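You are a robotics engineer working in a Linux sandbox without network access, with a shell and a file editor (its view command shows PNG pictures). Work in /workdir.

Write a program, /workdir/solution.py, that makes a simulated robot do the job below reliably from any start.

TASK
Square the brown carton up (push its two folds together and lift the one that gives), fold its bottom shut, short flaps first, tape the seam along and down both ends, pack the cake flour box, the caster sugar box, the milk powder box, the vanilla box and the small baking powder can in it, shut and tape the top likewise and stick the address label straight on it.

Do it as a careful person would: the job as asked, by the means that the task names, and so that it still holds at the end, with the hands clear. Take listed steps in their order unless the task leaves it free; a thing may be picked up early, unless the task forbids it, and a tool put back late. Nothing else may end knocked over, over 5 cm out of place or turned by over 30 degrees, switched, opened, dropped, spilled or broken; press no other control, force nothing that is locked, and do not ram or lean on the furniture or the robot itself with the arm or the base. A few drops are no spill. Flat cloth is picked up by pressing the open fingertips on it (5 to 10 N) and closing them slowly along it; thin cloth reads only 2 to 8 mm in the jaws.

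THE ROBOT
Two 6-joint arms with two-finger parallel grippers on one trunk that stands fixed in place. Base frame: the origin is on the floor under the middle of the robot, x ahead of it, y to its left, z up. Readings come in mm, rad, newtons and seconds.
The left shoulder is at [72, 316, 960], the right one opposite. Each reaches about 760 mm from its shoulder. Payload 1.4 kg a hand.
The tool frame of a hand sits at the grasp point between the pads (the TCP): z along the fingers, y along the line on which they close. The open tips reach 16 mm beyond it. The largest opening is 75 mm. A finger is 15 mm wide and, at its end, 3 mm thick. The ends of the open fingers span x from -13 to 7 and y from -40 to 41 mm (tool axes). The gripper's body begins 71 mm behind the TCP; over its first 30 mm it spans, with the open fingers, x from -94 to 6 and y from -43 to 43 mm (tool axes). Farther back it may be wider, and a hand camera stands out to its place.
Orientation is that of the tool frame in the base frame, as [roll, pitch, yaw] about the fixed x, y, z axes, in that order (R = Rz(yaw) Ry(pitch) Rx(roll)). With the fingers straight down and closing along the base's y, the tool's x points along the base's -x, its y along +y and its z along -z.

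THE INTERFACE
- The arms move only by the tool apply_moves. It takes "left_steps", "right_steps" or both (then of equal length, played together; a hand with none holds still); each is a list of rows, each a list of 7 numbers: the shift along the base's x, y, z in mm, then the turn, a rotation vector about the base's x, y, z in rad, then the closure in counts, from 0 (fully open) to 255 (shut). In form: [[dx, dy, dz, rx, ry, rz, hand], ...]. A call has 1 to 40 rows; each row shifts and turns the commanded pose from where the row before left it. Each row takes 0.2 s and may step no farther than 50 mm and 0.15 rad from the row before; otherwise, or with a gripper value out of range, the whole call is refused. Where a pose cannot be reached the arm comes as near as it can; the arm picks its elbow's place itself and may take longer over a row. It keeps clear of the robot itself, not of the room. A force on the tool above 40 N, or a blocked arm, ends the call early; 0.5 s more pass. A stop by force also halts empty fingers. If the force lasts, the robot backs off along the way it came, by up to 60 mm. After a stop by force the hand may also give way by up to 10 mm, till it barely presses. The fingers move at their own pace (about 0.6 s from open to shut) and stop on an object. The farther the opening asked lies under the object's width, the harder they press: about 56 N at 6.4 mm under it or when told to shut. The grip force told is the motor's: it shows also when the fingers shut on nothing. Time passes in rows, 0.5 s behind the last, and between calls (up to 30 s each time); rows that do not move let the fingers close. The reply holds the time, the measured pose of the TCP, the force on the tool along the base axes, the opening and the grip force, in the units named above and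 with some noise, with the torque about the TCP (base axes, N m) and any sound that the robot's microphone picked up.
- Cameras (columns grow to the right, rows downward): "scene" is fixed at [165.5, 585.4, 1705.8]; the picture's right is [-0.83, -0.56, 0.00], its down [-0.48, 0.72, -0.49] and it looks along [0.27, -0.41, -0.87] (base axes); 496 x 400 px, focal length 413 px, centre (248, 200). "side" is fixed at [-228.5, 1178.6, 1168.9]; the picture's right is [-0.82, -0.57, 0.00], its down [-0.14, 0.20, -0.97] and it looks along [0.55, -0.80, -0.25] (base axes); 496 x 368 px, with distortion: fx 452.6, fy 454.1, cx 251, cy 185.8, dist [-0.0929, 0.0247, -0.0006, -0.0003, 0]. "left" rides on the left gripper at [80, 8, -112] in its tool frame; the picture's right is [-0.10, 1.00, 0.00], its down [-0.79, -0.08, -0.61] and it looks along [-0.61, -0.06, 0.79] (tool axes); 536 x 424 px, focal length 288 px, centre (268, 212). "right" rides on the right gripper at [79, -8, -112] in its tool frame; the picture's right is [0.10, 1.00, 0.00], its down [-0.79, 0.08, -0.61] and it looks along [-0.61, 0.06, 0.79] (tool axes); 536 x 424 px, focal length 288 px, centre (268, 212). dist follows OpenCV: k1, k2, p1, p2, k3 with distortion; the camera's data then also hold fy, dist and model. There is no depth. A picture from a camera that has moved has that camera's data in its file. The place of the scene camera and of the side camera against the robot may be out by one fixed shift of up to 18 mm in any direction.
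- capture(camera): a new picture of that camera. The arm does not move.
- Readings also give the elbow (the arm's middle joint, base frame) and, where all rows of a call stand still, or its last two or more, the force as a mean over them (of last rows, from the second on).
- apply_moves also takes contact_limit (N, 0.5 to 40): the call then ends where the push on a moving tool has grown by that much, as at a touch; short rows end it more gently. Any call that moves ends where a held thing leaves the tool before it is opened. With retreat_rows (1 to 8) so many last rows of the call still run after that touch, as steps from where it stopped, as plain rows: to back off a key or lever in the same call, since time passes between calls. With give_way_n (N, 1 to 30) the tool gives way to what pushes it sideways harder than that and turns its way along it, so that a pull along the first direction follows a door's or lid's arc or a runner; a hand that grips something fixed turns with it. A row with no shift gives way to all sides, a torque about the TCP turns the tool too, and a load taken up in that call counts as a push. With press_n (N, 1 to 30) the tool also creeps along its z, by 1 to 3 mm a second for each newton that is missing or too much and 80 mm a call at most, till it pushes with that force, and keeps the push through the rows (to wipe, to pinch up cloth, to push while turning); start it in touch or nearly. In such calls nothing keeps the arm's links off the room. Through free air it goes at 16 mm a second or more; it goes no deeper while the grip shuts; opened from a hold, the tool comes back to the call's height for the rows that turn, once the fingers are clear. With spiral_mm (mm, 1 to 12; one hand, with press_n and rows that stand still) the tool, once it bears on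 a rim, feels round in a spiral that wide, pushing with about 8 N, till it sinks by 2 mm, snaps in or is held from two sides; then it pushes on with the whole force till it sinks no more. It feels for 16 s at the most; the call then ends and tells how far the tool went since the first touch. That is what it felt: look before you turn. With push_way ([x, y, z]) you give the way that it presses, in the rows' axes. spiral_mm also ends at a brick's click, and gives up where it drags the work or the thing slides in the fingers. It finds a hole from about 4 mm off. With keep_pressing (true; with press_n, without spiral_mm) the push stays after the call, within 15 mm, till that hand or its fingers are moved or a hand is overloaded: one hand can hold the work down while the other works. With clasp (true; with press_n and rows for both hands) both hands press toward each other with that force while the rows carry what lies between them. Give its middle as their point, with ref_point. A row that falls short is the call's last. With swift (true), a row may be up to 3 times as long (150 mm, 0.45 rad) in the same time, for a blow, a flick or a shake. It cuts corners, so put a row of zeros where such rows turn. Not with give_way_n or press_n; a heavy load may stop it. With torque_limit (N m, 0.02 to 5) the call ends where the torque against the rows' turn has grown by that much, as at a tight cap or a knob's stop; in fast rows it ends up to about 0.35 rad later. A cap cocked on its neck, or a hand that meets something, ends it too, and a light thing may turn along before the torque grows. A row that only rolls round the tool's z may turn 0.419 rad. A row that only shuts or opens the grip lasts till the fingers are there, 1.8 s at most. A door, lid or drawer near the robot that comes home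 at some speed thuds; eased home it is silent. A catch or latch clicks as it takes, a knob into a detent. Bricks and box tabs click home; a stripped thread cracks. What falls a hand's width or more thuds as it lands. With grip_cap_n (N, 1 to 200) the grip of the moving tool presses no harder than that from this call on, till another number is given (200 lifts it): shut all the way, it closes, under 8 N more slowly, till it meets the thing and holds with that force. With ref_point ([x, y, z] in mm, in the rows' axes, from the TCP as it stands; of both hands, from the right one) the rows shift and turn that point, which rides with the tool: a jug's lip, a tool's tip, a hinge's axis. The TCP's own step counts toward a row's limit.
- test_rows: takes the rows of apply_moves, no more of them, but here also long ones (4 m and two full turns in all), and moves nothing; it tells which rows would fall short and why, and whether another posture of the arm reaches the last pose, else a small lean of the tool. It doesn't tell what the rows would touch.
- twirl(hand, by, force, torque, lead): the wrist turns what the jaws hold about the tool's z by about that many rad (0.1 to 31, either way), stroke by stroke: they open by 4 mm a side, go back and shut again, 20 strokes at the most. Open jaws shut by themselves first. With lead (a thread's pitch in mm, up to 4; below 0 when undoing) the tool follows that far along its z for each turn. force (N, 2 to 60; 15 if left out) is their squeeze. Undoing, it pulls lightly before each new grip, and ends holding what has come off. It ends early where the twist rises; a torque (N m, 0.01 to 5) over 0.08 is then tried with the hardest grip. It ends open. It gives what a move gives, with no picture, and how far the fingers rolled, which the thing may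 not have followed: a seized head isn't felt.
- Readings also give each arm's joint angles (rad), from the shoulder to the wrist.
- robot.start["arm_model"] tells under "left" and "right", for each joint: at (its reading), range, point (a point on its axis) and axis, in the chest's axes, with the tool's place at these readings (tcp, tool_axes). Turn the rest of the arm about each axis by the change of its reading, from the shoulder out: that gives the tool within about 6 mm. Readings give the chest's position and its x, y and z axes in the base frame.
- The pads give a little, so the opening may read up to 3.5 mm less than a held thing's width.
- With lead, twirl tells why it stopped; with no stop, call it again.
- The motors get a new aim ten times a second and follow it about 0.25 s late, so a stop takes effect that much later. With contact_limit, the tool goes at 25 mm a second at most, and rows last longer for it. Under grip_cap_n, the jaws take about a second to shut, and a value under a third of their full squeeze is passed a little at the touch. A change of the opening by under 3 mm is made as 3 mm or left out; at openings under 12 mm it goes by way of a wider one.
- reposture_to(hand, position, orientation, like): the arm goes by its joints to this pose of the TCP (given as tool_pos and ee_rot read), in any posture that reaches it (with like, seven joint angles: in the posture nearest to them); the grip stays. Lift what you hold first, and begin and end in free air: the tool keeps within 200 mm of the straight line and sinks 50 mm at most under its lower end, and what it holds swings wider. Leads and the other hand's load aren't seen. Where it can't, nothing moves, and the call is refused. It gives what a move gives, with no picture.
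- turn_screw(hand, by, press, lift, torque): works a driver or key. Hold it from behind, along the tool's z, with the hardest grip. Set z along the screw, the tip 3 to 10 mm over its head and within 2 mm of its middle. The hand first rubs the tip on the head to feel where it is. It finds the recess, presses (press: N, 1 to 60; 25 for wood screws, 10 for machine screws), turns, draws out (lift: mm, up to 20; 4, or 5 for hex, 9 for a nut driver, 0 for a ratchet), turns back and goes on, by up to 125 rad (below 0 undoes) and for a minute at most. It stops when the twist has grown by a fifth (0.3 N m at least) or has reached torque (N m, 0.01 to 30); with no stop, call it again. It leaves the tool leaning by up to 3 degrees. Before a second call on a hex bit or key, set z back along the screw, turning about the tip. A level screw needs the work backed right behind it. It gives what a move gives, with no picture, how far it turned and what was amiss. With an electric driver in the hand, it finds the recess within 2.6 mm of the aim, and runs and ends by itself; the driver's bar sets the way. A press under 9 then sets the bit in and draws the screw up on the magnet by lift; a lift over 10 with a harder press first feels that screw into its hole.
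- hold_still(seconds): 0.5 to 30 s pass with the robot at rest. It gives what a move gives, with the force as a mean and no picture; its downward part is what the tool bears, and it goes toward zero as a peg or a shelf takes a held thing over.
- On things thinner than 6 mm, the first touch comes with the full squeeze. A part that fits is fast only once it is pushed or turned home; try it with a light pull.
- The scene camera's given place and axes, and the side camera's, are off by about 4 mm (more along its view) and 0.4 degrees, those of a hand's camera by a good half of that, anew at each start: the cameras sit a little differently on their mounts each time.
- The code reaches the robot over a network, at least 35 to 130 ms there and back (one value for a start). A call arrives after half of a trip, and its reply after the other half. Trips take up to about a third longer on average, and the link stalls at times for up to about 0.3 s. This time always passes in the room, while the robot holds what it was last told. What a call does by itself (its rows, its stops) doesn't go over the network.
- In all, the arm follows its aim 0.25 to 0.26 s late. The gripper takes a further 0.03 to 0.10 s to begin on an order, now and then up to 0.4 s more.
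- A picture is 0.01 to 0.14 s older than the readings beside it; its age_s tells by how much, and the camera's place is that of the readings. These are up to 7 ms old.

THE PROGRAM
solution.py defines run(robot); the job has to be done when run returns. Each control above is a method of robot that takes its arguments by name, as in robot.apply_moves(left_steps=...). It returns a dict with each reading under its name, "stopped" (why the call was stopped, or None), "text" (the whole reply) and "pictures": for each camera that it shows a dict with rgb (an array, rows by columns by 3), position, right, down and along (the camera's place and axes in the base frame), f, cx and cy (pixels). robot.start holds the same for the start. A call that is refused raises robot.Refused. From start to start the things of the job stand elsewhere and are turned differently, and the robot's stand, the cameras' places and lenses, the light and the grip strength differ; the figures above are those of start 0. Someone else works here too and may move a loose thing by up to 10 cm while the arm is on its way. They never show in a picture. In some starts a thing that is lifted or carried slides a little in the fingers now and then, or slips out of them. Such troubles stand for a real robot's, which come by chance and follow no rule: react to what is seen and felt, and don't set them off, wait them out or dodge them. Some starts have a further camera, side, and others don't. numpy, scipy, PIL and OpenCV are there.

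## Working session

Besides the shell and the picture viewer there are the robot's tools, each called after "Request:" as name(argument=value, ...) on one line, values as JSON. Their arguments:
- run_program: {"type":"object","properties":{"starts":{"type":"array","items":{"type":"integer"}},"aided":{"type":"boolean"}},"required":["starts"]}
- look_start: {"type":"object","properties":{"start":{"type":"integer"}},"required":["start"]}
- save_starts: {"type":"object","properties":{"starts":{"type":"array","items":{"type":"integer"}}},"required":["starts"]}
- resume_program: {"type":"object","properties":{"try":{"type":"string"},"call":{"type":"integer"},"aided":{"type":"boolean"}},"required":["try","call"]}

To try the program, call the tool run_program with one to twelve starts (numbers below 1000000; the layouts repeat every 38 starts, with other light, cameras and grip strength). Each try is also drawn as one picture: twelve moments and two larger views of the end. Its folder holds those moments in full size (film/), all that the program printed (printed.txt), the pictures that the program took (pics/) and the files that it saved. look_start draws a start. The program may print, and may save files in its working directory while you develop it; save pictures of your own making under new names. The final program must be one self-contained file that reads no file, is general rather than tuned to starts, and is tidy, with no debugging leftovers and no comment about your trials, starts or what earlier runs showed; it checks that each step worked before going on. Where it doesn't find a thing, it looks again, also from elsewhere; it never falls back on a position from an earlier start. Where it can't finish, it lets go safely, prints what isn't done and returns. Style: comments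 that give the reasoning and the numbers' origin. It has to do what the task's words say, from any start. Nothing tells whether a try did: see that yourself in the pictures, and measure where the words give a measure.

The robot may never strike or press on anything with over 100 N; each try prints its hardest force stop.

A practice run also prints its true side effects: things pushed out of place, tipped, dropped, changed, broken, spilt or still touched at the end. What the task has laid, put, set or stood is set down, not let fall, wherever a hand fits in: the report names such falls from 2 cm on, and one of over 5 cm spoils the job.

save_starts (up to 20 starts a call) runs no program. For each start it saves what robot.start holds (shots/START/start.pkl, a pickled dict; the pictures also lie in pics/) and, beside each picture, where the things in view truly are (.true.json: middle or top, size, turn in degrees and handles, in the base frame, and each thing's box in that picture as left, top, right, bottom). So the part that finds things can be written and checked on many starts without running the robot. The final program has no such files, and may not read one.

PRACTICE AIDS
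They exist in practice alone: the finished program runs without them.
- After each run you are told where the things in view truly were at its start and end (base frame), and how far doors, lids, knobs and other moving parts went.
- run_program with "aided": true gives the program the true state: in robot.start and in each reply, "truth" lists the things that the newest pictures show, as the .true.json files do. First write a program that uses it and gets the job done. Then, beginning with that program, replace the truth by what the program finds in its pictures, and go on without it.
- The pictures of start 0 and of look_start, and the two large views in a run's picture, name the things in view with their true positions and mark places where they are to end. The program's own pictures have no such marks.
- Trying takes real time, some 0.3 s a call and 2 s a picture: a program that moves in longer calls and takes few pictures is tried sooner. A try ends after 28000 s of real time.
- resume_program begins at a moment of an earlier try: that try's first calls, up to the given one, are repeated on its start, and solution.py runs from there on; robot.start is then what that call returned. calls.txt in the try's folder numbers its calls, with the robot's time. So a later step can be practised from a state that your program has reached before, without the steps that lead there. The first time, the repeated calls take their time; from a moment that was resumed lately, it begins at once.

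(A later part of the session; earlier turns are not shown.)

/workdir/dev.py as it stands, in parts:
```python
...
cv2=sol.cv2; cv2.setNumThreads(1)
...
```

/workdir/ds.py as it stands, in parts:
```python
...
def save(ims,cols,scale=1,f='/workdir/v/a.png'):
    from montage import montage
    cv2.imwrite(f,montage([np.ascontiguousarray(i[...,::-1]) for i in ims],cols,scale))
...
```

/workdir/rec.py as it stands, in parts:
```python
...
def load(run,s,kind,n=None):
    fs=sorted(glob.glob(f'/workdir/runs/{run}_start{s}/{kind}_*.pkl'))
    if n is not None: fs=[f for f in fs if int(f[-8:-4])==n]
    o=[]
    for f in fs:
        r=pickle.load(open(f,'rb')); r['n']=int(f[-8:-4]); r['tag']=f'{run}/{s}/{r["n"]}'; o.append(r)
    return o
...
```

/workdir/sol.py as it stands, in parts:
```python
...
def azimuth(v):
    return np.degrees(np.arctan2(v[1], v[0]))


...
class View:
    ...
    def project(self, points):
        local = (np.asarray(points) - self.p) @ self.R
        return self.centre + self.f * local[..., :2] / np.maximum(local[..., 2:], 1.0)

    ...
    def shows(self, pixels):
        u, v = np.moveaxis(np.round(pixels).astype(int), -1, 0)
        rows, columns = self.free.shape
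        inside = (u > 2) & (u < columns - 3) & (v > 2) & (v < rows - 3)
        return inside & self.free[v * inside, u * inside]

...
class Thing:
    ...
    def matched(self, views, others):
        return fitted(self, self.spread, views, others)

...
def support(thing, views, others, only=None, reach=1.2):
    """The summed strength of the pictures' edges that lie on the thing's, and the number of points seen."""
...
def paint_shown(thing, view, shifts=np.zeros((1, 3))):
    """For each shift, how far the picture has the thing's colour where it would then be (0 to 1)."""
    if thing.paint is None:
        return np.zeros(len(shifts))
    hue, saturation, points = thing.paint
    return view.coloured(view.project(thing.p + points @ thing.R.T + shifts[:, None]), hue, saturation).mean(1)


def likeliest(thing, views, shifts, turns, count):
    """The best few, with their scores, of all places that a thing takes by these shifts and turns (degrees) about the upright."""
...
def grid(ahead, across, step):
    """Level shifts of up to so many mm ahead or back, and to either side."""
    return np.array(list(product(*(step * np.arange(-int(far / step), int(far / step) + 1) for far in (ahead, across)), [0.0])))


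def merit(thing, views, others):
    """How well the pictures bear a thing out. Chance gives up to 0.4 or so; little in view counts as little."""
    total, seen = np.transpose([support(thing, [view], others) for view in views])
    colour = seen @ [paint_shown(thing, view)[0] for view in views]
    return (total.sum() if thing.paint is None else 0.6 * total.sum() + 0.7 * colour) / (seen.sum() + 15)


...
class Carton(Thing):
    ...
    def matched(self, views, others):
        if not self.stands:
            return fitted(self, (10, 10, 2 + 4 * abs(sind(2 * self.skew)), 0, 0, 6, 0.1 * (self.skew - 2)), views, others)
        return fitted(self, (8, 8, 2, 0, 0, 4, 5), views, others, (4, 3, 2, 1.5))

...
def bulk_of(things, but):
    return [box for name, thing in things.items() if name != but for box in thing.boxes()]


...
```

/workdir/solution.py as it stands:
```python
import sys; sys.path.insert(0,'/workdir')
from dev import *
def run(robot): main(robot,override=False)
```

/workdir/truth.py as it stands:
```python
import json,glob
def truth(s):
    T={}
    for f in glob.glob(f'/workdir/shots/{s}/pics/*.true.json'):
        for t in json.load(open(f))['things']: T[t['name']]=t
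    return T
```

```bash
cd /workdir && cat dev.py rec.py lg.sh stub.sh; W=170 bash lg.sh 081 121 | tail -120
```

```text
# development harness: runs sol.STEPS with logging against the truth, checkpoints, saved views
import sys,pickle,os,glob,time,traceback
import numpy as np
np.set_printoptions(precision=1,suppress=True,linewidth=170)
import sol
from scipy.optimize import least_squares
cv2=sol.cv2; cv2.setNumThreads(1)
from sol import *
KNOWN=('clock','left_','right_','chest','left joints allow','right joints allow','stops so far')
OPT=dict(override=False,verbose=False,scene=False)
class Link:
    def __init__(s,robot,n=0): s.r=robot; s.start=robot.start; s.Refused=robot.Refused; s.n=n; s.truth={}; s.last={}; s.clock=robot.start.get('clock',0)
    def __getattr__(s,name):
        f=getattr(s.r,name)
        def call(**kw):
            try: r=f(**kw)
            except Exception as e: print('   ! refused',s.n,where(),str(e)[:200]); raise
            s.n+=1; s.clock=r.get('clock',s.clock)
            if name=='capture': s.last={t['name']:t for t in r.get('truth') or []}; s.truth.update(s.last)
            else:
                s.truth={}
                x=[l for l in r['text'].split('\n') if not l.startswith(KNOWN)]
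                if x: print('   !',s.n,where(),' | '.join(x)[:200],file=MOVES if all(l.startswith('heard: rip') or l=='heard: snap' for l in x) else sys.stdout)
            return r
        return call
SKIP={'call','send','play','follow','lead','lead_both','shift','grip','travel','settle','pictures','locate','approach','look','confirm','where','_follow','_locate','_look','_confirm','<lambda>','<listcomp>','<dictcomp>','_require','require','_choose','choose','go','_send'}
def where():
    f=sys._getframe(1)
    while f.f_back and f.f_code.co_name in SKIP: f=f.f_back
    return '%s:%d'%(f.f_code.co_name,f.f_lineno-f.f_code.co_firstlineno)
FR=[np.zeros(3),np.eye(3)]
def to_arm(p): return FR[1]@vec(*p)+FR[0]
TNAME={CAN:'small baking powder can',TAPE_GUN:'red tape gun',**{n:n for n in (FLOUR,SUGAR,MILK,VANILLA,ADDRESS)}}
def fit_frame(job,T):
    P=[(vec(*T[t]['centre']),job.things[n].p,n) for n,t in TNAME.items() if t in T and n in job.things]
    if 'brown carton' in T: w=job.carton.wall(NEAR); P.append((vec(*T['brown carton']['centre']),w[0]+1.75*w[1],CARTON))
    r=lambda x:np.ravel([(rot(Z,x[2]+1e-9)@a-b)[:2]+x[:2] for a,b,_ in P])
    x=least_squares(r,np.zeros(3),loss='soft_l1').x; FR[:]=vec(*x[:2],0),rot(Z,x[2]+1e-9)
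    print('frame',x,' '.join('%s(%.0f,%.0f)'%(p[2].split()[-2 if 'box' in p[2] else -1],*e) for p,e in zip(P,r(x).reshape(-1,2))))
def variants(c): return [c,c.ends_swapped(),c.faces_swapped(),c.faces_swapped().ends_swapped()]
WN={'front':NEAR,'back':FAR,'left':LEFT,'right':RIGHT}
def true_carton(T,guess):
    obs=[((UP if n.split()[3]=='bottom' else DOWN,WN[n.split()[2]]),to_arm(t['pivot']),FR[1]@vec(*t['axis']),t['now']) for n,t in T.items() if n.endswith('flap')]
    if len(obs)<2: return None
    w=[T['brown carton '+n]['now'] if n!='back wall' else 180-T['brown carton '+n]['now'] for n in ('left wall','right wall','back wall') if 'brown carton '+n in T]
    best=None
    for k,g in enumerate(variants(guess)):
        c=g.but(skew=w[0] if w else g.skew,flaps={**g.flaps,**{o[0]:o[3] for o in obs}})
        def res(x):
            d=c.changed(x); o=[]
            for (e,wl),p,a,_ in obs:
                cr,way,n=d.flap(wl,0,e); o+=[cr+1.75*n-p,60*(cross(n,way)-a)]
            return np.r_[np.ravel(o),x[3:]*.005]
        s=least_squares(res,np.zeros(6)); cost=np.linalg.norm(s.x[3:])/57+np.abs(s.fun).max()/20
        if best is None or cost<best[0]:
            t=variants(c.changed(s.x))[k]; mark=variants(g.but(flaps={**dict.fromkeys(FLAPS,0),**{o[0]:1 for o in obs}}))[k]
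            t.seen=[key for key in FLAPS if mark.flaps[key]]; t.has_skew=bool(w); t.res=np.abs(s.fun).max(); best=cost,t
    return best[1]
def true_thing(name,T,guess):
    if name==CARTON: return true_carton(T,guess)
    t=T.get(TNAME.get(name))
    if t:
        per=90 if name in(TAPE_GUN,ADDRESS) else 180; d=(t['yaw']+azimuth(FR[1][:,0])-azimuth(guess.R[:,0])+per/2)%per-per/2
        o=guess.at(to_arm(t['centre']),rot(Z,d+1e-9)@guess.R); o.tilt=t.get('tilt'); return o
def brief(c):
    if not isinstance(c,Carton): return '(%.0f,%.0f,%.0f) az%.0f'%(*c.p,azimuth(c.R[:,0]))
    return '(%.0f,%.0f,%.0f) az%.0f sk%.0f '%(*c.p,azimuth(c.along),c.skew)+','.join('%.0f'%c.flaps[UP,w] for w in WALLS)
def differ(c,t):
    e=(c.p-t.p); r=np.degrees(rotvec(c.R@t.R.T))
    if not isinstance(c,Carton): return 'd(%.0f,%.0f,%.0f) yaw%.1f tilt%s'%(*e,r[2],t.tilt),np.abs(e[:2]).max()>9 or abs(r[2])>6
    f=[c.flaps[UP,w]-t.flaps[UP,w] if (UP,w) in t.seen else None for w in WALLS]
    low=[t.flaps[k] for k in t.seen if k[0]==DOWN and abs(t.flaps[k]-c.flaps[k])>5]
    return ('d(%.0f,%.0f,%.0f) r(%.0f,%.0f,%.1f) '%(*e,*r)+('sk%.0f '%(c.skew-t.skew) if t.has_skew else '')+','.join('?' if v is None else '%.0f'%v for v in f)+(' low%s'%low if low else ''),
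            np.abs(e).max()>9 or abs(r[2])>4 or abs(c.skew-t.skew)>6 or max(abs(v or 0) for v in f)>9)
def bare(v):
    v=copy(v); v.__dict__={k:x for k,x in v.__dict__.items() if k not in('gradients','edge_maps')}; v.colour_maps={}; return v
VIEWS=[]
look0=Robot.look
def _look(s,hand):
    v=look0(s,hand); v.truth=s.link.last; v.n=s.link.n; v.tool=s.arm[hand].pose(); v.width=s.arm[hand].width; v.hold=s.hold; VIEWS.append(v)
    if sys._getframe(1).f_code.co_name in('measure_hold','pack','lay_label','take_label','test'): pickle.dump(dict(views=[bare(v)],things=dict(s.things),frame=list(FR),where=where(),packed=list(s.packed)),open('shot_%04d.pkl'%s.link.n,'wb'))
    return v
Robot.look=_look
def record(kind,job,**k):
    things={n:t for n,t in job.things.items()}
    pickle.dump(dict(views=[bare(v) for v in VIEWS],things=things,frame=list(FR),where=where(),**k),open('%s_%04d.pkl'%(kind,job.link.n),'wb'))
merit0=sol.merit; MER=[]
def _merit(*a): m=merit0(*a); MER.append(m); return m
sol.merit=_merit
locate0=Job.locate
def _locate(s,name,*g,**k):
    VIEWS.clear(); MER.clear(); guess=g[0] if g else s.things[name]; t0=time.process_time()
    try: c=locate0(s,name,*g,**k); err=None
    except Trouble as e: c,err=guess,e
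    t1=time.process_time()-t0
    if OPT['scene']: s.link.capture(camera='scene')
    t=true_thing(name,s.link.truth,c); d,bad=differ(c,t) if t else ('',False)
    print('#%d %s %s %s m%.2f/%dv %.0fs %s%s'%(s.link.n,where(),name.split()[-2 if 'box' in name else -1],brief(c),max(MER or [0]),len(VIEWS),t1,d,' BAD' if bad or err else ''))
    record('loc',s,name=name,guesses=g or (guess,),result=c,true=t)
    if OPT['override'] and t and (bad or err):
        s.note(name,t); return t
    if err: raise err
    return c
Job.locate=_locate
confirm0=Job.confirm
def _confirm(s,name,*hands):
    VIEWS.clear(); MER.clear(); c=s.things[name]; err=None
    try: confirm0(s,name,*hands)
    except Trouble as e: err=e
    t=true_thing(name,s.link.truth,c); d,bad=differ(c,t) if t else ('',False)
    if err or bad or OPT['verbose']: print('   c',s.link.n,where(),np.round(np.array(MER)*100),d,err or '')
    record('con',s,name=name,true=t,merit=list(MER))
    if err and not(OPT['override'] and not bad): raise err
Job.confirm=_confirm
follow0=Robot.follow
def _follow(s,paths,*a,**k):
    try: follow0(s,paths,*a,**k)
    finally:
        o=''
        for h in paths:
            m=s.arm[h]; p,R=m.pose(); o+=' %s%s e%s r%s F%s w%.1f'%(h[0],np.int32(np.round(m.point(m.touch))),np.int32(np.round(m.point(m.touch)-m.aim[0]-m.aim[1]@m.touch)),np.int32(np.round(np.degrees(rotvec(R@m.aim[1].T)))),np.int32(np.round(m.force)),m.width)
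        print(s.link.n,where(),o,file=MOVES)
Robot.follow=_follow
send0=Robot.send; LAG=[]
def _send(s,commands,**k):
    try: send0(s,commands,**k)
    finally:
        for h in commands:
            a=s.arm[h]; LAG.append(dict(n=s.link.n,where=where(),hand=h,rows=np.float32([joints_for(h,*c[:2])[0] for c in commands[h]]),q=a.q,way=a.way.copy(),bias=a.bias.copy(),load=a.load,push=a.push,touch=a.touch,force=a.force,aim=a.reading_for(a.aim),stopped=s.reading.get('stopped')))
Robot.send=_send
tape0=sol.tape_on
def _tape(views,points,across,normal):
    r=tape0(views,points,across,normal); print('   tape',''.join('#' if x else '.' for x in r),end='\n' if normal[2]<.5 or sys._getframe(1).f_code.co_name=='find_rolled' else '')
    pickle.dump(dict(views=[bare(v) for v in views],args=(points,across,normal)),open('tape_%04d_%d.pkl'%(views[-1].n,normal[2]>.5),'wb')); return r
sol.tape_on=_tape
hold0=sol.measure_hold
def _hold(job):
    MER.clear(); hold0(job); p,R=job.hold; g=hold_of(GUN,gun_grasp(GUN)); d=p+R@ROLLER-g[0]-g[1]@ROLLER
    print('   hold',job.link.n,'m%.2f'%max(MER),d,file=MOVES if np.abs(d).max()<8 and max(MER)>.3 else sys.stdout)
sol.measure_hold=_hold
inside0=sol.lies_inside
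def _inside(job,name):
    VIEWS.clear(); MER.clear(); r=inside0(job,name); t=job.link.last.get(TNAME[name]); c=job.carton
    print('   inside',job.link.n,name.split()[-2],r,'m%.2f/%dv'%(max(MER),len(VIEWS)),t and ((to_arm(t['centre'])-slot(c,name).p)@np.column_stack([c.along,c.away,Z]),t.get('tilt')))
    record('ins',job,name=name,packed=list(job.packed)); return r
sol.lies_inside=_inside
choose0=Job.choose
def _choose(s,work,thing=None):
    e,c=s.best_choice(work,thing or s.carton)
    if e<3: print('   low',where(),c,round(e))
    return choose0(s,work,thing)
Job.choose=_choose
def save_ck(job,k):
    job.grip({h:a.grip for h,a in job.arm.items()},wait=1)
    d={a:b for a,b in job.__dict__.items() if a not in('link','reading')}
    pickle.dump((job.link.n,d,list(FR)),open('ck_%d.pkl'%k,'wb')); print('== ck%d call %d t%.0f'%(k,job.link.n,job.link.clock))
def begin(robot,frm=None,**opt):
    global MOVES
    OPT.update(opt); sys.stdout=open('log.txt','w',buffering=1); MOVES=open('moves.txt','w',buffering=1)
    if frm is None: return Job(Link(robot)),0
    run_,k=frm; n,d,fr=pickle.load(open(glob.glob(f'/workdir/runs/{run_}*')[0]+f'/ck_{k}.pkl','rb')); FR[:]=fr
    L=Link(robot,n); L.start=pickle.load(open('/workdir/shots/0/start.pkl','rb')); job=Job(L); job.__dict__.update(d); job.reading=robot.start
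    for h,a in job.arm.items():
        old=a.read_pose[0]; a.read(robot.start); assert np.linalg.norm(old-a.read_pose[0])<8,'RESUME MISMATCH'
    return job,k
def main(robot,frm=None,upto=99,steps=None,**opt):
    job,k0=begin(robot,frm,**opt)
    for k,(name,step) in enumerate(STEPS):
        if k<k0 or k>=upto or (steps and k not in steps): continue
        t=time.process_time(); VIEWS.clear(); MER.clear()
        try: step(job)
        except Exception as e:
            print('FAILED',name,repr(e),[f'{f.name}:{f.lineno}' for f in traceback.extract_tb(sys.exc_info()[2])][1:]); job.link.capture(camera='scene'); break
        finally:
            pickle.dump(LAG,open('lag.pkl','wb'))
            if k==0:
                T={t['name']:t for t in robot.start.get('truth',[])}
                for v in VIEWS: T.update(v.truth)
                if T and CARTON in job.things: fit_frame(job,T)
                record('survey',job); print('edge',job.table_edge,'views',len(VIEWS),'carton',CARTON in job.things and brief(job.carton))
        print('-- %s cpu %.0fs'%(name,time.process_time()-t),end=' '); save_ck(job,k+1)
    return job
from ds import *
import dev
def load(run,s,kind,n=None):
    fs=sorted(glob.glob(f'/workdir/runs/{run}_start{s}/{kind}_*.pkl'))
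    if n is not None: fs=[f for f in fs if int(f[-8:-4])==n]
    o=[]
    for f in fs:
        r=pickle.load(open(f,'rb')); r['n']=int(f[-8:-4]); r['tag']=f'{run}/{s}/{r["n"]}'; o.append(r)
    return o
def pic(v,things,others=[],scale=1): return np.ascontiguousarray(draw(v,things,others,scale))
for d in /workdir/runs/$1_start${2:-*}; do echo "=== $(basename $d)"; cat $d/log.txt | cut -c1-${W:-230}; done
cd /workdir; python3 build.py
cat > solution.py <<E
import sys; sys.path.insert(0,'/workdir')
from dev import *
def run(robot): main(robot,$1)
E
python3 -c "import solution" && echo ok
=== 081_start121
frame [-5.7 -0.7 -1.2] can(-1,0) gun(-2,-1) flour(1,1) sugar(0,1) powder(0,1) vanilla(-1,0) label(0,-1) carton(2,-0)
edge 110.83188598016632 views 20 carton (433,51,747) az85 sk2 0,0,0,0
-- finding the things cpu 35s == ck1 call 34 t83
#49 release_gun:4 gun (525,-276,779) az-62 m0.89/1v 0s d(2,-1,2) yaw0.6 tilt0
-- readying the tape gun cpu 1s == ck2 call 50 t110
#65 find_lying:1 carton (442,74,747) az72 sk2 0,0,0,0 m0.52/2v 1s d(0,1,1) r(-0,0,-0.3) sk0 0,0,0,0
#96 find_lying:1 carton (478,150,817) az72 sk93 0,0,0,0 m0.55/2v 1s d(2,1,-1) r(-0,-0,-0.3) sk0 -1,0,0,0
-- squaring the carton up cpu 17s == ck3 call 97 t210
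#113 handle:19 carton (446,43,867) az118 sk89 -1,2,-0,-4 m0.60/2v 2s d(5,1,1) r(0,1,0.8) sk-0 -3,2,-0,0
-- standing it up cpu 10s == ck4 call 114 t251
#126 bend_short_flap:17 carton (444,43,866) az118 sk89 37,3,2,-5 m0.60/2v 2s d(3,2,-0) r(0,0,1.1) sk-1 -1,3,2,-2
#138 bend_short_flap:17 carton (447,44,865) az117 sk87 40,39,2,-7 m0.59/2v 2s d(3,2,-1) r(-0,0,-0.3) sk-0 1,-2,1,-3
#150 fold_short_flaps:13 carton (450,42,865) az118 sk88 89,86,1,-9 m0.61/2v 2s d(3,2,-2) r(-0,0,-0.1) sk0 1,0,1,-5
#166 crease:31 carton (454,43,864) az118 sk88 90,86,43,-8 m0.57/2v 2s d(4,1,-2) r(0,1,0.1) sk0 1,-0,2,-4
#182 crease:31 carton (459,42,864) az120 sk88 89,86,42,28 m0.54/2v 2s d(3,-1,-2) r(0,1,0.7) sk0 1,-1,1,-0
#194 flatten:15 carton (464,43,864) az120 sk88 89,87,46,48 m0.56/2v 1s d(2,-1,-2) r(0,2,0.5) sk-0 0,-2,-1,0
-- folding the bottom shut cpu 15s == ck5 call 195 t434
#198 find_gun:6 gun (525,-277,779) az-62 m0.89/1v 0s d(3,-1,2) yaw0.6 tilt0
#240 release_gun:4 gun (521,-275,779) az-62 m0.89/1v 0s d(2,-1,2) yaw-0.2 tilt0
#244 check_strip:2 carton (465,45,864) az120 sk88 92,88,92,90 m0.54/2v 1s d(3,-0,-2) r(0,1,0.5) sk-0 2,-2,2,0
   tape #############   tape #####
#260 act:7 carton (458,45,864) az-120 sk88 90,90,90,90 m0.49/2v 1s d(1,-0,-2) r(-1,-0,-0.4) sk0 0,0,-0,-0
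#271 act:7 carton (509,68,865) az-57 sk88 90,90,90,90 m0.54/2v 3s d(5,-0,-1) r(0,1,0.3) sk0 0,0,-0,-0
#274 find_gun:6 gun (521,-275,779) az-62 m0.90/1v 0s d(2,-1,2) yaw-0.2 tilt0
   hold 292 m0.24 [-2.5 -3.1  2.5]
   hold 308 m0.37 [-2.  -3.5 15.4]
#318 release_gun:4 gun (524,-276,779) az-62 m0.89/1v 0s d(3,-2,2) yaw0.2 tilt0
#322 check_strip:2 carton (509,72,865) az124 sk87 90,90,90,90 m0.57/2v 1s d(3,3,-2) r(0,1,0.4) sk-1 0,-0,-0,-0
   tape #############   tape #####
-- taping the bottom cpu 16s == ck6 call 326 t693
#338 act:7 carton (459,63,865) az122 sk87 90,90,90,90 m0.56/2v 2s d(3,2,-1) r(0,1,0.1) sk-1 0,0,-0,-0
#354 find_rolled:2 carton (493,92,792) az120 sk92 -2,1,2,-2 m0.60/2v 7s d(5,-1,-0) r(0,1,0.4) sk-0 -2,1,1,-2
   tape .............
-- turning the carton over cpu 20s == ck7 call 359 t771
#373 spread_long_flaps:14 carton (497,95,790) az110 sk93 -1,-2,-10,-11 m0.54/2v 2s d(2,0,-2) r(0,1,-1.0) sk0 -1,-2,1,-4
#385 splay_short_flaps:15 carton (505,97,793) az116 sk92 -35,-33,-11,-7 m0.51/2v 2s d(0,1,0) r(-0,0,-0.6) sk-0 1,-1,0,-0
#409 pack:34 carton (504,97,793) az116 sk92 -36,-33,-10,-8 m0.52/2v 1s d(0,1,0) r(-0,0,-0.6) sk-0 0,-1,1,-0
   inside 412 flour True m0.73/1v (array([-6. , -0.4,  1.5]), 0)
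#435 pack:34 carton (504,97,793) az117 sk92 -35,-34,-10,-9 m0.52/2v 2s d(-0,1,0) r(-0,0,-0.2) sk-0 1,-2,1,-1
   inside 438 sugar True m0.71/1v (array([-0.4,  5.9,  1.7]), 0)
#450 act:7 carton (491,116,793) az114 sk92 -39,-32,-10,-7 m0.54/2v 3s d(2,1,0) r(0,1,0.6) sk-1 -3,-0,0,-0
#462 act:7 carton (490,122,795) az118 sk90 -36,-33,-7,-8 m0.47/2v 3s d(-1,-2,3) r(0,0,1.9) sk-2 -1,-1,4,-1
#485 pack:34 carton (487,120,793) az117 sk90 -38,-32,-9,-9 m0.49/2v 2s d(-2,-1,1) r(1,1,1.2) sk-2 -2,0,2,-2
   inside 488 powder True m0.60/1v (array([-5.5,  8.5,  1. ]), 0)
#512 pack:34 carton (490,122,792) az115 sk92 -37,-32,-10,-8 m0.53/2v 1s d(1,1,0) r(0,1,-0.3) sk-1 -2,-0,1,-0
   inside 515 vanilla True m0.45/1v (array([-2.3,  0.3,  1.5]), 0)
   c 519 pack:9 [48.] d(1,-0,-1) yaw-88.7 tilt0 
#539 pack:34 carton (490,122,792) az115 sk92 -36,-32,-10,-8 m0.54/2v 2s d(1,1,0) r(0,0,-0.4) sk-1 -1,-0,0,-0
   inside 545 powder True m0.45/2v (array([-9.6, -3.8, -0.4]), 4)
-- packing cpu 46s == ck8 call 546 t1140
   c 552 act:3 [25.] d(1,1,-0) r(0,0,-0.4) sk-1 -1,-0,?,? the carton is not where it was
While trying to bend a short flap: the carton is not where it was.
#561 attempt:9 carton (491,122,793) az115 sk92 -36,-32,-10,-7 m0.53/2v 2s d(2,0,1) r(0,0,-0.5) sk-1 -0,-0,1,-0
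#571 act:7 carton (513,78,793) az111 sk92 -31,-34,-11,-6 m0.52/2v 7s d(4,0,1) r(0,1,0.5) sk-0 -3,-2,-1,1
#583 act:7 carton (524,45,792) az110 sk92 -30,-33,-10,-7 m0.52/2v 5s d(2,1,-0) r(0,1,0.4) sk-0 -2,-1,1,1
   low ready_for_short_flaps:4 (26,) -13
While trying to bend a short flap: the hands have no room for the next step.
#588 attempt:9 carton (524,43,790) az109 sk92 -31,-32,-11,-8 m0.54/2v 1s d(2,-0,-2) r(0,1,-0.1) sk-1 -3,-0,-0,-1
#600 act:7 carton (525,45,791) az110 sk92 -31,-34,-11,-8 m0.54/2v 4s d(3,2,-1) r(1,1,1.1) sk-1 -3,-2,-0,-0
#612 act:7 carton (506,37,792) az108 sk92 -30,-34,-11,-6 m0.52/2v 2s d(1,2,-1) r(1,0,0.4) sk-0 -2,-2,0,1
#624 bend_short_flap:17 carton (504,46,791) az106 sk93 23,-28,-10,-9 m0.52/2v 2s d(3,2,-1) r(-0,0,-0.2) sk1 -0,-3,1,-2
#636 bend_short_flap:17 carton (504,42,791) az105 sk93 22,20,-9,-10 m0.54/2v 2s d(3,1,-2) r(0,0,-0.1) sk0 -1,0,1,-3
#648 fold_short_flaps:13 carton (508,43,789) az106 sk93 75,72,-7,-12 m0.54/2v 1s d(3,1,-3) r(0,-1,-0.6) sk1 2,-1,3,-5
#660 act:7 carton (483,62,790) az102 sk93 74,72,-7,-12 m0.56/2v 2s d(4,1,-3) r(0,-1,-0.3) sk0 1,-1,4,-5
#683 crease:31 carton (488,63,792) az102 sk93 86,91,39,-6 m0.54/2v 2s d(5,1,-0) r(1,-1,0.1) sk0 4,3,4,1
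#699 crease:31 carton (485,65,789) az101 sk90 86,83,31,28 m0.55/2v 2s d(3,2,-3) r(0,0,-0.1) sk0 1,-1,3,-1
#711 act:7 carton (457,41,790) az112 sk90 85,84,31,28 m0.55/2v 2s d(3,1,-2) r(-1,1,-0.3) sk-0 1,0,3,-0
#726 crease:31 carton (459,41,790) az112 sk90 87,85,43,28 m0.51/2v 1s d(3,1,-2) r(-0,1,0.1) sk0 1,-1,1,-0
#738 flatten:15 carton (457,42,791) az112 sk90 87,86,39,47 m0.55/2v 1s d(1,1,-2) r(-0,1,-0.1) sk-0 1,-0,-7,1
-- folding the top shut cpu 89s == ck9 call 739 t1603
#742 find_gun:6 gun (523,-275,779) az-62 m0.89/1v 0s d(3,-1,2) yaw0.2 tilt0
   hold 777 m0.36 [ 2.3 -3.2 13.2]
#786 release_gun:4 gun (521,-277,779) az-64 m0.90/1v 0s d(2,-1,2) yaw-0.4 tilt0
#790 check_strip:2 carton (459,44,789) az111 sk90 88,88,27,80 m0.52/2v 1s d(2,3,-3) r(-0,1,-0.1) sk-0 -2,-2,-64,-10 BAD
   tape #############   tape #####
#806 act:7 carton (463,50,790) az-130 sk90 90,90,90,90 m0.47/2v 1s d(1,1,-3) r(-1,-1,-0.2) sk-0 0,0,-0,-0
#822 act:7 carton (432,29,792) az-65 sk90 90,90,90,90 m0.49/4v 4s d(1,1,-1) r(1,-1,-0.2) sk-0 0,0,-0,-0
#825 find_gun:6 gun (522,-277,779) az-63 m0.90/1v 0s d(2,-1,2) yaw-0.3 tilt0
   hold 836 m0.37 [-2.5 -2.8 17.1]
   hold 844 m0.39 [-2.4 -0.6 18.8]
   hold 859 m0.37 [-2.5 -3.9 17.5]
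#868 release_gun:4 gun (520,-275,778) az-63 m0.89/1v 0s d(1,-0,1) yaw-0.3 tilt0
#872 check_strip:2 carton (432,30,791) az115 sk90 90,90,90,90 m0.50/2v 1s d(1,1,-1) r(1,-1,-0.1) sk-0 0,0,-0,-0
   tape #############   tape #####
-- taping the top cpu 16s == ck10 call 876 t1874
   c 881 act:3 [29.] d(1,1,-1) r(1,-1,-0.1) sk-0 0,0,-0,-0 the carton is not where it was
While trying to lay the label on: the carton is not where it was.
#889 attempt:9 label (323,-365,823) az-3 m0.63/1v 0s d(-7,0,0) yaw-0.4 tilt0
#899 act:7 carton (421,36,793) az88 sk90 90,90,90,90 m0.47/2v 1s d(0,2,0) r(1,-2,0.0) sk-0 0,0,-0,-0
#930 press_label:8 label (459,31,847) az89 m0.64/2v 0s d(-2,-0,2) yaw0.3 tilt0
-- sticking the label on cpu 8s == ck11 call 931 t1990
#946 release_gun:4 gun (425,-224,780) az-3 m0.86/1v 0s d(3,1,3) yaw0.1 tilt0
-- putting the tape gun back cpu 0s == ck12 call 947 t2016
```

```bash
cd /workdir && cat ds.py resurvey.py; W=200 bash lg.sh 081 116; grep -h edge runs/08[01]*/log.txt runs/079*/log.txt; ls runs/081_start116
```

```text
import sys,glob,pickle,os,time,copy
sys.path.insert(0,'/workdir')
import numpy as np
np.set_printoptions(precision=1,suppress=True,linewidth=190)
from sol import *
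import truth as TT
STARTS=[0,1,2,4,5,6,10,16,18,29,32,36]
def raw(s,run='067'):
    st=pickle.load(open(f'/workdir/shots/{s%38}/start.pkl','rb'))
    arms={h:Arm(h,st) for h in SIDE}
    views=[pickle.load(open(f,'rb')) for f in sorted(glob.glob(f'/workdir/runs/{run}_start{s}/view_*.pkl'))[:16]]
    return arms,views
def cal(s):
    f=f'/workdir/v/cal{s}.pkl'
    if not os.path.exists(f):
        c=Calibration(*raw(s)); c.solve(); pickle.dump(c,open(f,'wb'))
    return pickle.load(open(f,'rb'))
def tr(s):
    T=TT.truth(s%38); T.update(pickle.load(open(f'/workdir/runs/067_start{s}/touch.pkl','rb'))[1]); return T
def touches(s,arms):
    o=[]
    for h,z,q,F in pickle.load(open(f'/workdir/runs/067_start{s}/touch.pkl','rb'))[0]:
        if z==-12:
            a=copy(arms[h]); a.q=q; a.push=-5*Z; o.append(min(a.point(vec(x,y,16))[2] for x in (-13,7) for y in (-3,3))-746.7)
    return np.array(o)
def ortho(v,z,x0,x1,y0,y1,res=1.0):
    xs=np.arange(x1,x0,-res); ys=np.arange(y1,y0,-res); P=np.stack([*np.meshgrid(xs,ys,indexing='ij'),np.full((len(xs),len(ys)),z)],-1)
    uv=v.project(P).astype(np.float32); im=cv2.remap(v.rgb,uv[...,0],uv[...,1],cv2.INTER_CUBIC); ok=cv2.remap(v.free.astype(np.uint8),uv[...,0],uv[...,1],cv2.INTER_NEAREST)>0
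    ok&=((P-v.p)@v.R[:,2])>0
    return im*ok[...,None],ok
def save(ims,cols,scale=1,f='/workdir/v/a.png'):
    from montage import montage
    cv2.imwrite(f,montage([np.ascontiguousarray(i[...,::-1]) for i in ims],cols,scale))
def draw(v,things,others=[],scale=1,crop=None):
    im=cv2.resize(v.rgb,None,fx=scale,fy=scale,interpolation=cv2.INTER_CUBIC)
    for t in things:
        w,px,n=Spots(t,5).seen(v,others)
        if len(w):
            off,st=nearest_edges(v,px,n,1.2); q=st*np.exp(-.5*(off/1.2)**2)
            for p,k in zip(px,q): cv2.circle(im,tuple(int(x) for x in (p+.5)*scale),1,(0,255,0) if k>.3 else (255,0,0),-1)
    return im[:int(300*scale)][::-1,::-1]
def flat(x,y,yaw):
    # middle of the flat carton; yaw of its bottom-to-top axis
    u=rot(Z,yaw)@X; R=np.column_stack([cross(Z,u),-Z,-u]); return Carton(vec(x,y,743.5+75*np.sin(np.radians(2))),R,2.0)
def az(v): return np.degrees(np.arctan2(v[1],v[0]))
class Par(Thing):
    def __init__(s,f,dims,p,R):
        Thing.__init__(s,p,*f(*dims)); s.R=R; s.f=f; s.dims=np.array(dims,float)
    def changed(s,by):
        by=np.pad(by,(0,6+len(s.dims)-len(by))); return Par(s.f,s.dims+by[6:],s.p+by[:3],turned(np.radians(by[3:6]))@s.R)
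def zoom(v,things,p,half=110,scale=3.,others=[]):
    im=draw(v,things,others,scale)[::-1,::-1]; u,w=(v.project(p)*scale).astype(int); h=int(half*scale); im=np.pad(im,((2*h,2*h),(2*h,2*h),(0,0)))
    return im[w+h+h//4:w+3*h-h//4,u+h:u+3*h][::-1,::-1]
# replay look_round on saved survey views
from rec import *
import sol,io,contextlib
class L:
    def __init__(s,n): s.start=pickle.load(open(f'/workdir/shots/{n%38}/start.pkl','rb'))
def redo(run,s):
    V=load(run,s,'survey')[0]['views']; j=Job(L(s)); extra=[]
    def sv(job): c=Calibration(job.arm,V[:18]); c.solve(); return c
    sol.survey=sv
    def pictures(target,hands,swing,far):
        if far==480: extra.append(np.int32(target))
        o=[copy(v) for v in V[18:] if v.hand in hands]
        for v in o: place(v,j.arm[v.hand])
        return o
    j.pictures=pictures; t=time.time(); dev.MER.clear()
    try: look_round(j)
    except Trouble as e: print(e)
    T=TT.truth(s%38)
    for v in V: T.update(v.truth)
    print(s,'%.0fs'%(time.time()-t),extra,j.table_edge,'z',*['%.1f'%(j.things[n].p[2]-k.p[2]) for n,k in {**GOODS,TAPE_GUN:GUN,ADDRESS:LABEL,'board':BOARD,CARTON:flat_carton()}.items() if n in j.things],end=' '); dev.fit_frame(j,T)
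    return j
if __name__=='__main__':
  for s in eval(sys.argv[2]): redo(sys.argv[1],s)
=== 081_start116
FAILED finding the things Trouble('the vanilla box is not to be seen') ['look_round:1588', 'search:1581', 'require:29']
frame [-8.2  1.5 -0.7] flour(-2,-0) sugar(0,-0) powder(1,0) carton(0,0)
edge None views 21 carton (403,-102,744) az98 sk2 0,0,0,0
edge 100.96096121070615 views 20 carton (417,26,745) az66 sk2 0,0,0,0
edge 285.90619901280496 views 20 carton (449,-88,746) az73 sk2 0,0,0,0
edge 115.60364857481905 views 20 carton (435,-59,746) az91 sk2 0,0,0,0
edge None views 21 carton (403,-102,744) az98 sk2 0,0,0,0
edge 110.83188598016632 views 20 carton (433,51,747) az85 sk2 0,0,0,0
edge 283.12092547387607 views 20 carton (448,61,746) az84 sk2 0,0,0,0
calls.txt
film
film.png
lag.pkl
log.txt
moves.txt
pics
printed.txt
solution.py
survey_0037.pkl
```

```bash
cd /workdir && cat src/c_calib.py
```

```text
# ----------------------------------------------------------------------------------------------
# Calibration: the joints' offsets, from how the same spots appear in pictures from many postures.
# ----------------------------------------------------------------------------------------------
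def feature_tracks(views):
    """Spots seen in two or more pictures, as lists of (picture number, pixel)."""
    sift, matcher, found = cv2.SIFT_create(1200, contrastThreshold=0.015), cv2.BFMatcher(), []
    for view in views:
        keys, marks = sift.detectAndCompute(cv2.cvtColor(view.rgb, cv2.COLOR_RGB2GRAY), view.free.astype(np.uint8))
        # OpenCV's SIFT reports places a quarter pixel too far right and down.
        found.append((np.array([k.pt for k in keys]).reshape(-1, 2) - 0.25, marks))
    parent = {}

    def root(item):
        while parent.setdefault(item, item) != item:
            item = parent[item]
        return item

    for i, a in enumerate(views):
        for j, b in enumerate(views[:i]):
            if min(len(found[i][0]), len(found[j][0])) < 12:
                continue
            pairs = np.array([(m.queryIdx, m.trainIdx) for m, second in matcher.knnMatch(found[i][1], found[j][1], k=2)
                              if m.distance < 0.75 * second.distance]).reshape(-1, 2)
            if len(pairs) < 10:
                continue
            flat_a, flat_b = (found[i][0][pairs[:, 0]] - a.centre) / a.f, (found[j][0][pairs[:, 1]] - b.centre) / b.f
            agree = cv2.findEssentialMat(flat_a, flat_b, np.eye(3), cv2.RANSAC, 0.99, 1 / a.f)[1]
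            if agree is not None and agree.sum() >= 9:
                for m, n in pairs[agree.ravel() > 0]:
                    parent[root((i, m))] = root((j, n))
    groups = {}
    for item in list(parent):
        groups.setdefault(root(item), []).append(item)
    return [[(i, found[i][0][k]) for i, k in group] for group in groups.values()
            if len({i for i, _ in group}) == len(group)]


def meeting_point(origins, directions):
    """The point nearest to several rays, and how well they fix it (0: parallel)."""
    d = directions / np.linalg.norm(directions, axis=1, keepdims=True)
    across = np.eye(3) - d[:, :, None] * d[:, None, :]
    total = across.sum(0)
    return np.linalg.solve(total + 1e-9 * np.eye(3), np.einsum("nij,nj->i", across, origins)), np.linalg.eigvalsh(total)[0]


def pixel_slopes(view, points):
    """How pixels move with their points (n, 2, 3) and with a shift and turn of the camera (n, 2, 6)."""
    lever = points - view.p
    local = lever @ view.R
    slope = np.zeros((len(points), 2, 3))
    slope[:, 0, 0] = slope[:, 1, 1] = 1
    slope[:, :, 2] = -local[:, :2] / local[:, 2:]
    slope = (view.f / local[:, 2])[:, None, None] * slope @ view.R.T
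    return slope, np.concatenate([-slope, np.cross(slope, lever[:, None, :])], 2)


def camera_slopes(view):
    """How a hand camera shifts and turns with each joint (6, 6), and with its mount (6, 6)."""
    _, R, points, axes = chain(view.hand, view.q)
    return np.hstack([np.cross(axes, view.p - points), axes]).T, np.kron(np.eye(2), R)


# Spread of the unknowns before any picture: joint offsets and play (measured over many postures), the
# gears' give, and the mount (the stated 2 mm and 0.25 degrees).
OFFSET_SPREAD = np.radians([0.6, 0.6, 0.6, 2.5, 2.5, 2.5])
PLAY_SPREAD = np.radians([0.18, 0.1, 0.1, 0.2, 0.2, 0.2])
ARM_SPREAD = np.r_[OFFSET_SPREAD, 0.5 * GEAR_GIVE, [1.5] * 3, np.radians([0.2] * 3)]


class Calibration:
    """Bundle adjustment over both arms' unknowns (18 each) and each picture's joint play (6)."""

    def __init__(self, arms, views):
        self.arms, self.views = arms, views
        self.values = np.zeros(36 + 6 * len(views))
        self.spread = np.r_[ARM_SPREAD, ARM_SPREAD, np.tile(PLAY_SPREAD, len(views))]
        self.apply()
        points, sightings = [], []
        for track in feature_tracks(views):
            origins = np.array([views[i].p for i, _ in track])
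            point, firmness = meeting_point(origins, np.array([views[i].rays(pixel) for i, pixel in track]))
            # Keep what lies on or over the table, seen from two sides, and off by no more than 9 degrees.
            miss = max(np.linalg.norm(views[i].project(point) - pixel) for i, pixel in track)
            if firmness > 0.01 and miss < 45 and 150 < point[0] < 1100 and abs(point[1]) < 800 and 660 < point[2] < 1200:
                sightings += [(i, len(points), *pixel) for i, pixel in track]
                points.append(point)
        self.points, sightings = np.array(points).reshape(-1, 3), np.array(sightings).reshape(-1, 4)
        self.seen_in, self.seen, self.pixels = sightings[:, 0].astype(int), sightings[:, 1].astype(int), sightings[:, 2:]
        self.miss = np.zeros(len(sightings))

    def apply(self):
        for k, hand in enumerate(SIDE):
            arm, own = self.arms[hand], self.values[18 * k:18 * k + 18]
            arm.offset, arm.give, arm.mount = own[:6].copy(), GEAR_GIVE + own[6:12], own[12:].copy()
        for i, view in enumerate(self.views):
            place(view, self.arms[view.hand], self.values[36 + 6 * i:42 + 6 * i])

    def camera_by_values(self, i):
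        view, slopes = self.views[i], np.zeros((6, len(self.values)))
        by_joint, by_mount = camera_slopes(view)
        first = 18 * list(SIDE).index(view.hand)
        slopes[:, first:first + 18] = np.hstack([by_joint, by_joint * view.torque, by_mount])
        slopes[:, 36 + 6 * i:42 + 6 * i] = by_joint
        return slopes

    def step(self, tolerance, more=(0, 0)):
        """One Gauss-Newton step; sightings off by over tolerance pixels count less and less.

        more: a further normal matrix and gradient over the cameras' shifts and turns, which are returned.
        """
        n, m = len(self.views), len(self.points)
        cameras, gradient = np.zeros((6 * n, 6 * n)), np.zeros(6 * n)
        mixed, own, own_gradient = np.zeros((6 * n, m, 3)), np.tile(1e-5 * np.eye(3), (m, 1, 1)), np.zeros((m, 3))
        for i, view in enumerate(self.views):
            mine, block = self.seen_in == i, slice(6 * i, 6 * i + 6)
            which = self.seen[mine]
            error = view.project(self.points[which]) - self.pixels[mine]
            self.miss[mine] = np.linalg.norm(error, axis=1)
            # A feature's place is good to about 0.4 pixels.
            weight = 1 / (0.4 * np.sqrt(1 + (self.miss[mine] / tolerance) ** 2))
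            by_point, by_camera = (s * weight[:, None, None] for s in pixel_slopes(view, self.points[which]))
            error = error * weight[:, None]
            cameras[block, block] = np.einsum("nki,nkj->ij", by_camera, by_camera)
            gradient[block] = np.einsum("nki,nk->i", by_camera, error)
            mixed[block, which] = np.einsum("nki,nkj->inj", by_camera, by_point)
            own[which] += np.einsum("nki,nkj->nij", by_point, by_point)
            own_gradient[which] += np.einsum("nki,nk->ni", by_point, error)
        inverse = np.linalg.inv(own)
        reduced = np.einsum("cmi,mij->cmj", mixed, inverse).reshape(6 * n, -1)
        cameras -= reduced @ mixed.reshape(6 * n, -1).T
        gradient -= reduced @ own_gradient.ravel()
        cameras, gradient = cameras + more[0], gradient + more[1]
        slopes = np.vstack([self.camera_by_values(i) for i in range(n)]) * self.spread
        normal = slopes.T @ cameras @ slopes + np.eye(len(self.values))
        change = -np.linalg.solve(normal, slopes.T @ gradient + self.values / self.spread)
        self.values += change * self.spread
        self.points -= np.einsum("mij,mj->mi", inverse, own_gradient + np.einsum("cmi,c->mi", mixed, slopes @ change))
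        self.apply()
        return slopes @ change

    def solve(self):
        for k in range(22):
            self.step(max(0.6, 20 * 0.8 ** k))

    def refine(self, things, heights):
        """Go on with the edges of some things as well: their known sizes and heights (to 0.5 mm) fix scale and level."""
        free = vec(1, 1, 1, 0, 0, 1) > 0
        for reach in (2, 2, 2, 1.5, 1.2, 1.2):
            more, equations = [0, 0], {}
            for name, height in heights.items():
                matrix, gradient = edge_equations(things[name], free, self.views, bulk_of(things, name), reach)
                gradient[2] += 4 * (things[name].p[2] - height)
                own, mixed = np.linalg.inv(matrix[:4, :4] + np.diag((0.01, 0.01, 4, 0.01))), matrix[:4, 4:]
                more = [more[0] + matrix[4:, 4:] - mixed.T @ own @ mixed, more[1] + gradient[4:] - mixed.T @ own @ gradient[:4]]
                equations[name] = own, mixed, gradient[:4]
            change = self.step(0.6, more)
            for name, (own, mixed, gradient) in equations.items():
                things[name] = things[name].changed(np.eye(6)[free].T @ -own @ (gradient + mixed @ change))


def pointing(tilt, toward=0.0, roll=0.0):
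    """Tool axes with the fingers raised by tilt degrees from straight down, toward that azimuth."""
    return rot(Z, toward) @ rot(Y, -tilt) @ frame(-Z, x=-X) @ rot(Z, roll)


# Postures of the left arm for the survey (the right one mirrors them): place, tilt, azimuth, roll.
# They keep 200 mm over the table, short of the leaflet, and turn every wrist joint both ways.
SURVEY = [((235, 420, 1070), 17, 5, 0), ((350, 400, 1000), 8, 0, -40), ((340, 400, 1020), 45, -55, -25),
          ((330, 230, 1000), 55, -20, 45), ((290, 150, 1080), 20, -20, 0), ((370, 190, 1000), 22, -10, 65),
          ((380, 220, 980), 40, 25, -60), ((260, 520, 1050), 12, 10, 30), ((330, 380, 1060), 25, 40, 10)]


def survey_pose(hand, place, tilt, toward, roll):
    s = SIDE[hand]
    return vec(*place) * [1, s, 1], pointing(tilt, s * toward, s * roll)


def survey(robot):
    """Look over the table from all survey postures and calibrate the arms from the pictures."""
    views = []
    for arm in robot.arm.values():
        arm.grip = SHUT    # shut fingers hide less of the picture
    for posture in SURVEY:
        robot.swing({hand: survey_pose(hand, *posture) for hand in SIDE}, speed=160, wait=2)
        views += [robot.look(hand) for hand in SIDE]
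    calibration = Calibration(robot.arm, views)
    calibration.solve()
    for arm in robot.arm.values():
        arm.aim = arm.pose()
    return calibration
```

```bash
cd /workdir && export OPENBLAS_NUM_THREADS=1 && python3 - <<'E'
from rec import *
r=load('081',116,'survey')[0]
V=[v for v in r['views'] if v.hand=='left']
print(len(V), {n:np.round(t.p) for n,t in r['things'].items()})
T={}
for v in V: T.update(v.truth)
for n,t in T.items():
    if 'flap' not in n and 'wall' not in n: print(n,t.get('centre'),t.get('yaw'),t.get('size'))
save([v.rgb[::-1,::-1] for v in V],3,0.9)
E
```

```text
12 {'leaflet': array([593., -32., 741.]), 'carton': array([ 403., -102.,  744.]), 'board': array([ 407., -480.,  738.]), 'cake flour box': array([502., 270., 755.]), 'caster sugar box': array([415., 271., 755.]), 'milk powder box': array([338., 317., 753.])}
brown carton [401.0, -24.0, 742.0] -81.0 [220.0, 101.0, 4.0]
cake flour box [505.0, 275.0, 764.0] -90.0 [110.0, 55.0, 40.0]
brown carton inside None -81.0 [208.0, 138.0]
caster sugar box [420.0, 275.0, 761.0] -90.0 [90.0, 50.0, 35.0]
milk powder box [343.0, 320.0, 759.0] -90.0 [70.0, 45.0, 30.0]
vanilla box [275.0, 315.0, 758.0] -90.0 [75.0, 30.0, 28.0]
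small baking powder can [310.0, 217.0, 764.0] -90.0 [50.0, 50.0, 40.0]
address label [344.0, -559.0, 823.0] -80.0 [76.0, 114.0, 0.0]
label feeder [369.0, -555.0, 785.0] -80.0 [120.0, 118.0, 75.0]
red tape gun [405.0, -399.0, 777.0] 10.0 [307.0, 125.0, 58.0]
tape board [415.0, -474.0, 744.0] -80.0 [280.0, 340.0, 8.0]
white goods tray [395.0, 275.0, 746.0] -90.0 [220.0, 320.0, 12.0]
checked tea towel [607.0, 475.0, 762.0] None None
small blue tray [605.0, 475.0, 760.0] -90.0 [150.0, 170.0, 40.0]
```

View /workdir/v/a.png

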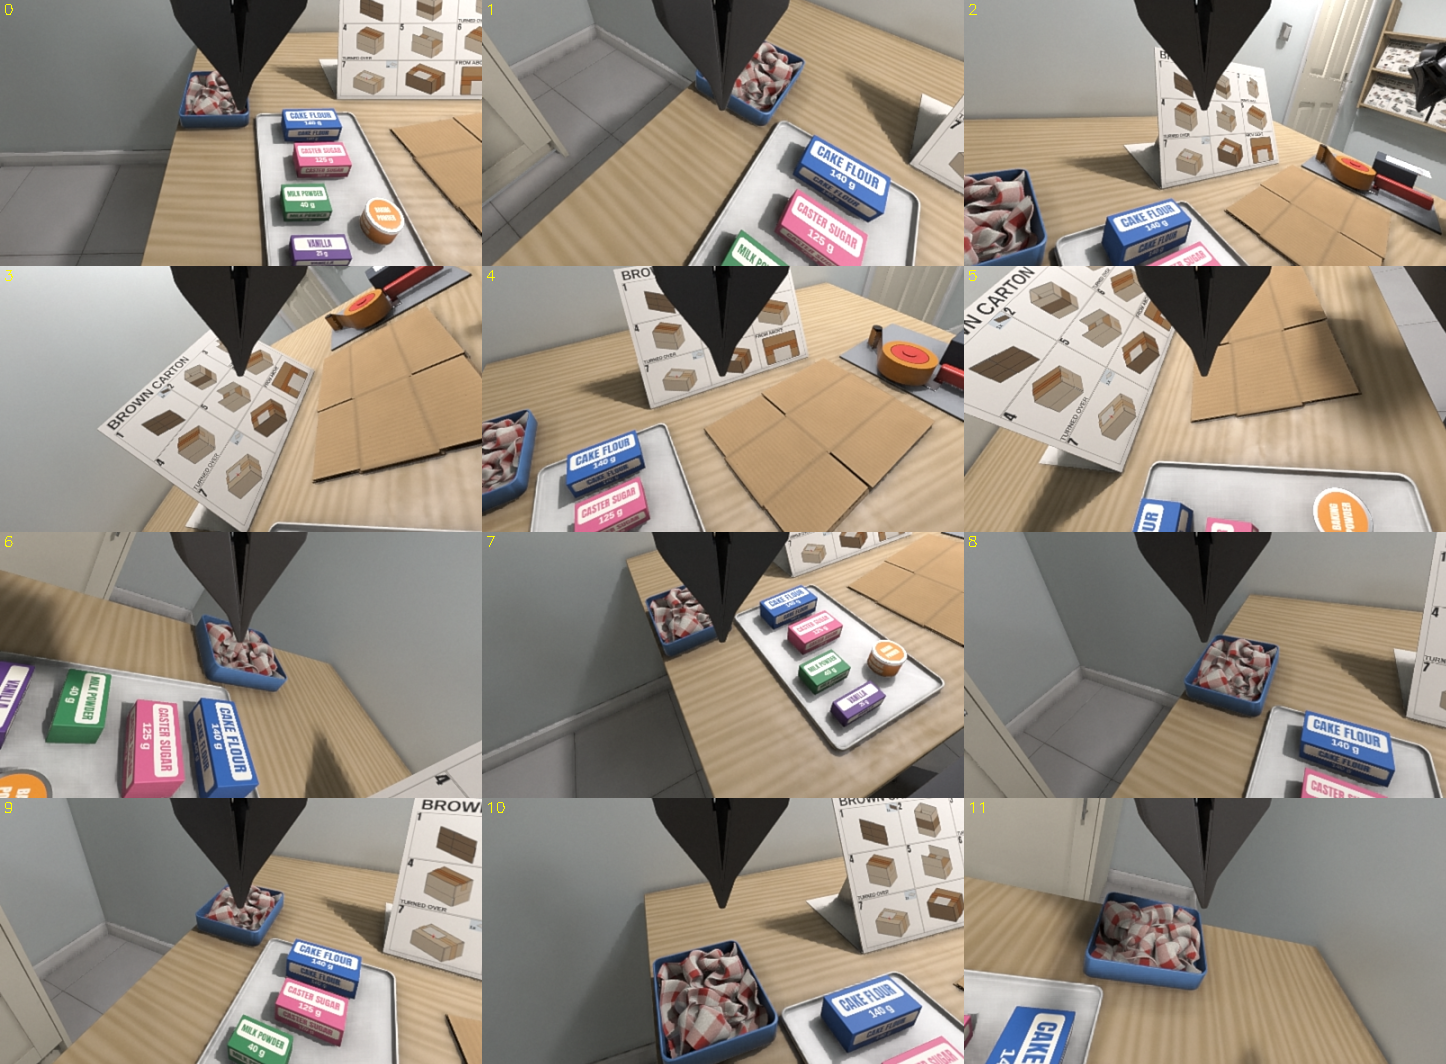

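```bash
cd /workdir && export OPENBLAS_NUM_THREADS=1 && python3 - <<'E'
from rec import *
r=load('081',116,'survey')[0]
V=[v for v in r['views'] if v.hand=='left'][:9]
others=bulk_of(r['things'],None)
t0=time.time()
for sc,g in likeliest(GOODS[VANILLA],V,grid(260,260,8),np.arange(0,180,10.),10):
    f=g.matched(V,others); print('%.1f'%sc,g.p,azimuth(g.R[:,0]).round(),f[0].p,'%.2f'%merit(*f,others),support(f[0],f[1],others))
print(time.time()-t0)
g=GOODS[VANILLA].at(vec(270,312,752),rot(Z,90)); f=g.matched(V,others); print(f[0].p,merit(*f,others),support(*f,others),[paint_shown(f[0],v) for v in f[1]])
for v in V:
    px=v.project(f[0].p+f[0].paint[2]@f[0].R.T)
    if v.shows(px).all(): print(cv2.cvtColor(v.rgb.astype(np.float32)/255,cv2.COLOR_RGB2HSV)[px[:,1].astype(int),px[:,0].astype(int)].T)
E
```

```text
29.2 [642. 188. 758.] 170.0 [640.5 187.8 755.4] 0.13 (np.float64(63.28251675579258), 278)
27.9 [514. 292. 758.] 100.0 [510.1 287.8 762.6] 0.32 (np.float64(122.61693036917256), 216)
27.5 [674. 444. 758.] 80.0 [670.8 443.  755.3] 0.29 (np.float64(121.84659803203012), 239)
27.5 [514. 292. 758.] 90.0 [513.6 287.7 759.8] 0.25 (np.float64(37.47988467580817), 74)
27.2 [514. 252. 758.] 90.0 [508.4 252.8 757.6] 0.19 (np.float64(11.022505163402737), 19)
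26.8 [674. 436. 758.] 90.0 [670.2 438.1 755.6] 0.29 (np.float64(123.34788744994158), 242)
26.3 [666. 436. 758.] 120.0 [666.9 435.8 755.5] 0.21 (np.float64(94.47445818292537), 252)
25.9 [674. 436. 758.] 100.0 [675.3 436.4 756.8] 0.18 (np.float64(74.34397407064587), 230)
25.7 [642. 188. 758.] 160.0 [640.7 186.5 757.1] 0.12 (np.float64(57.10127712805685), 265)
25.1 [658. 436. 758.] 90.0 [660.  437.1 758.2] 0.23 (np.float64(94.00853436985803), 236)
2.1098098754882812
[269.5 311.9 752.9] 0.6750285110795676 (np.float64(78.63264600801263), 116) [array([0.5], dtype=float32), array([0.], dtype=float32), array([0.], dtype=float32), array([0.], dtype=float32), array([0.], dtype=float32), array([0.], dtype=float32), array([0.4], dtype=float32), array([0.5], dtype=float32), array([0.], dtype=float32)]
[[270.6 268.9 270.  270.  273.1 269.5 270.6 270.6]
 [  0.3   0.3   0.2   0.4   0.2   0.4   0.4   0.4]
 [  0.6   0.6   0.7   0.5   0.6   0.6   0.6   0.5]]
[[270.  268.1 270.9 271.6 268.1 270.  269.4 270. ]
 [  0.3   0.3   0.2   0.4   0.2   0.3   0.3   0.3]
 [  0.6   0.6   0.6   0.4   0.7   0.6   0.6   0.5]]
```

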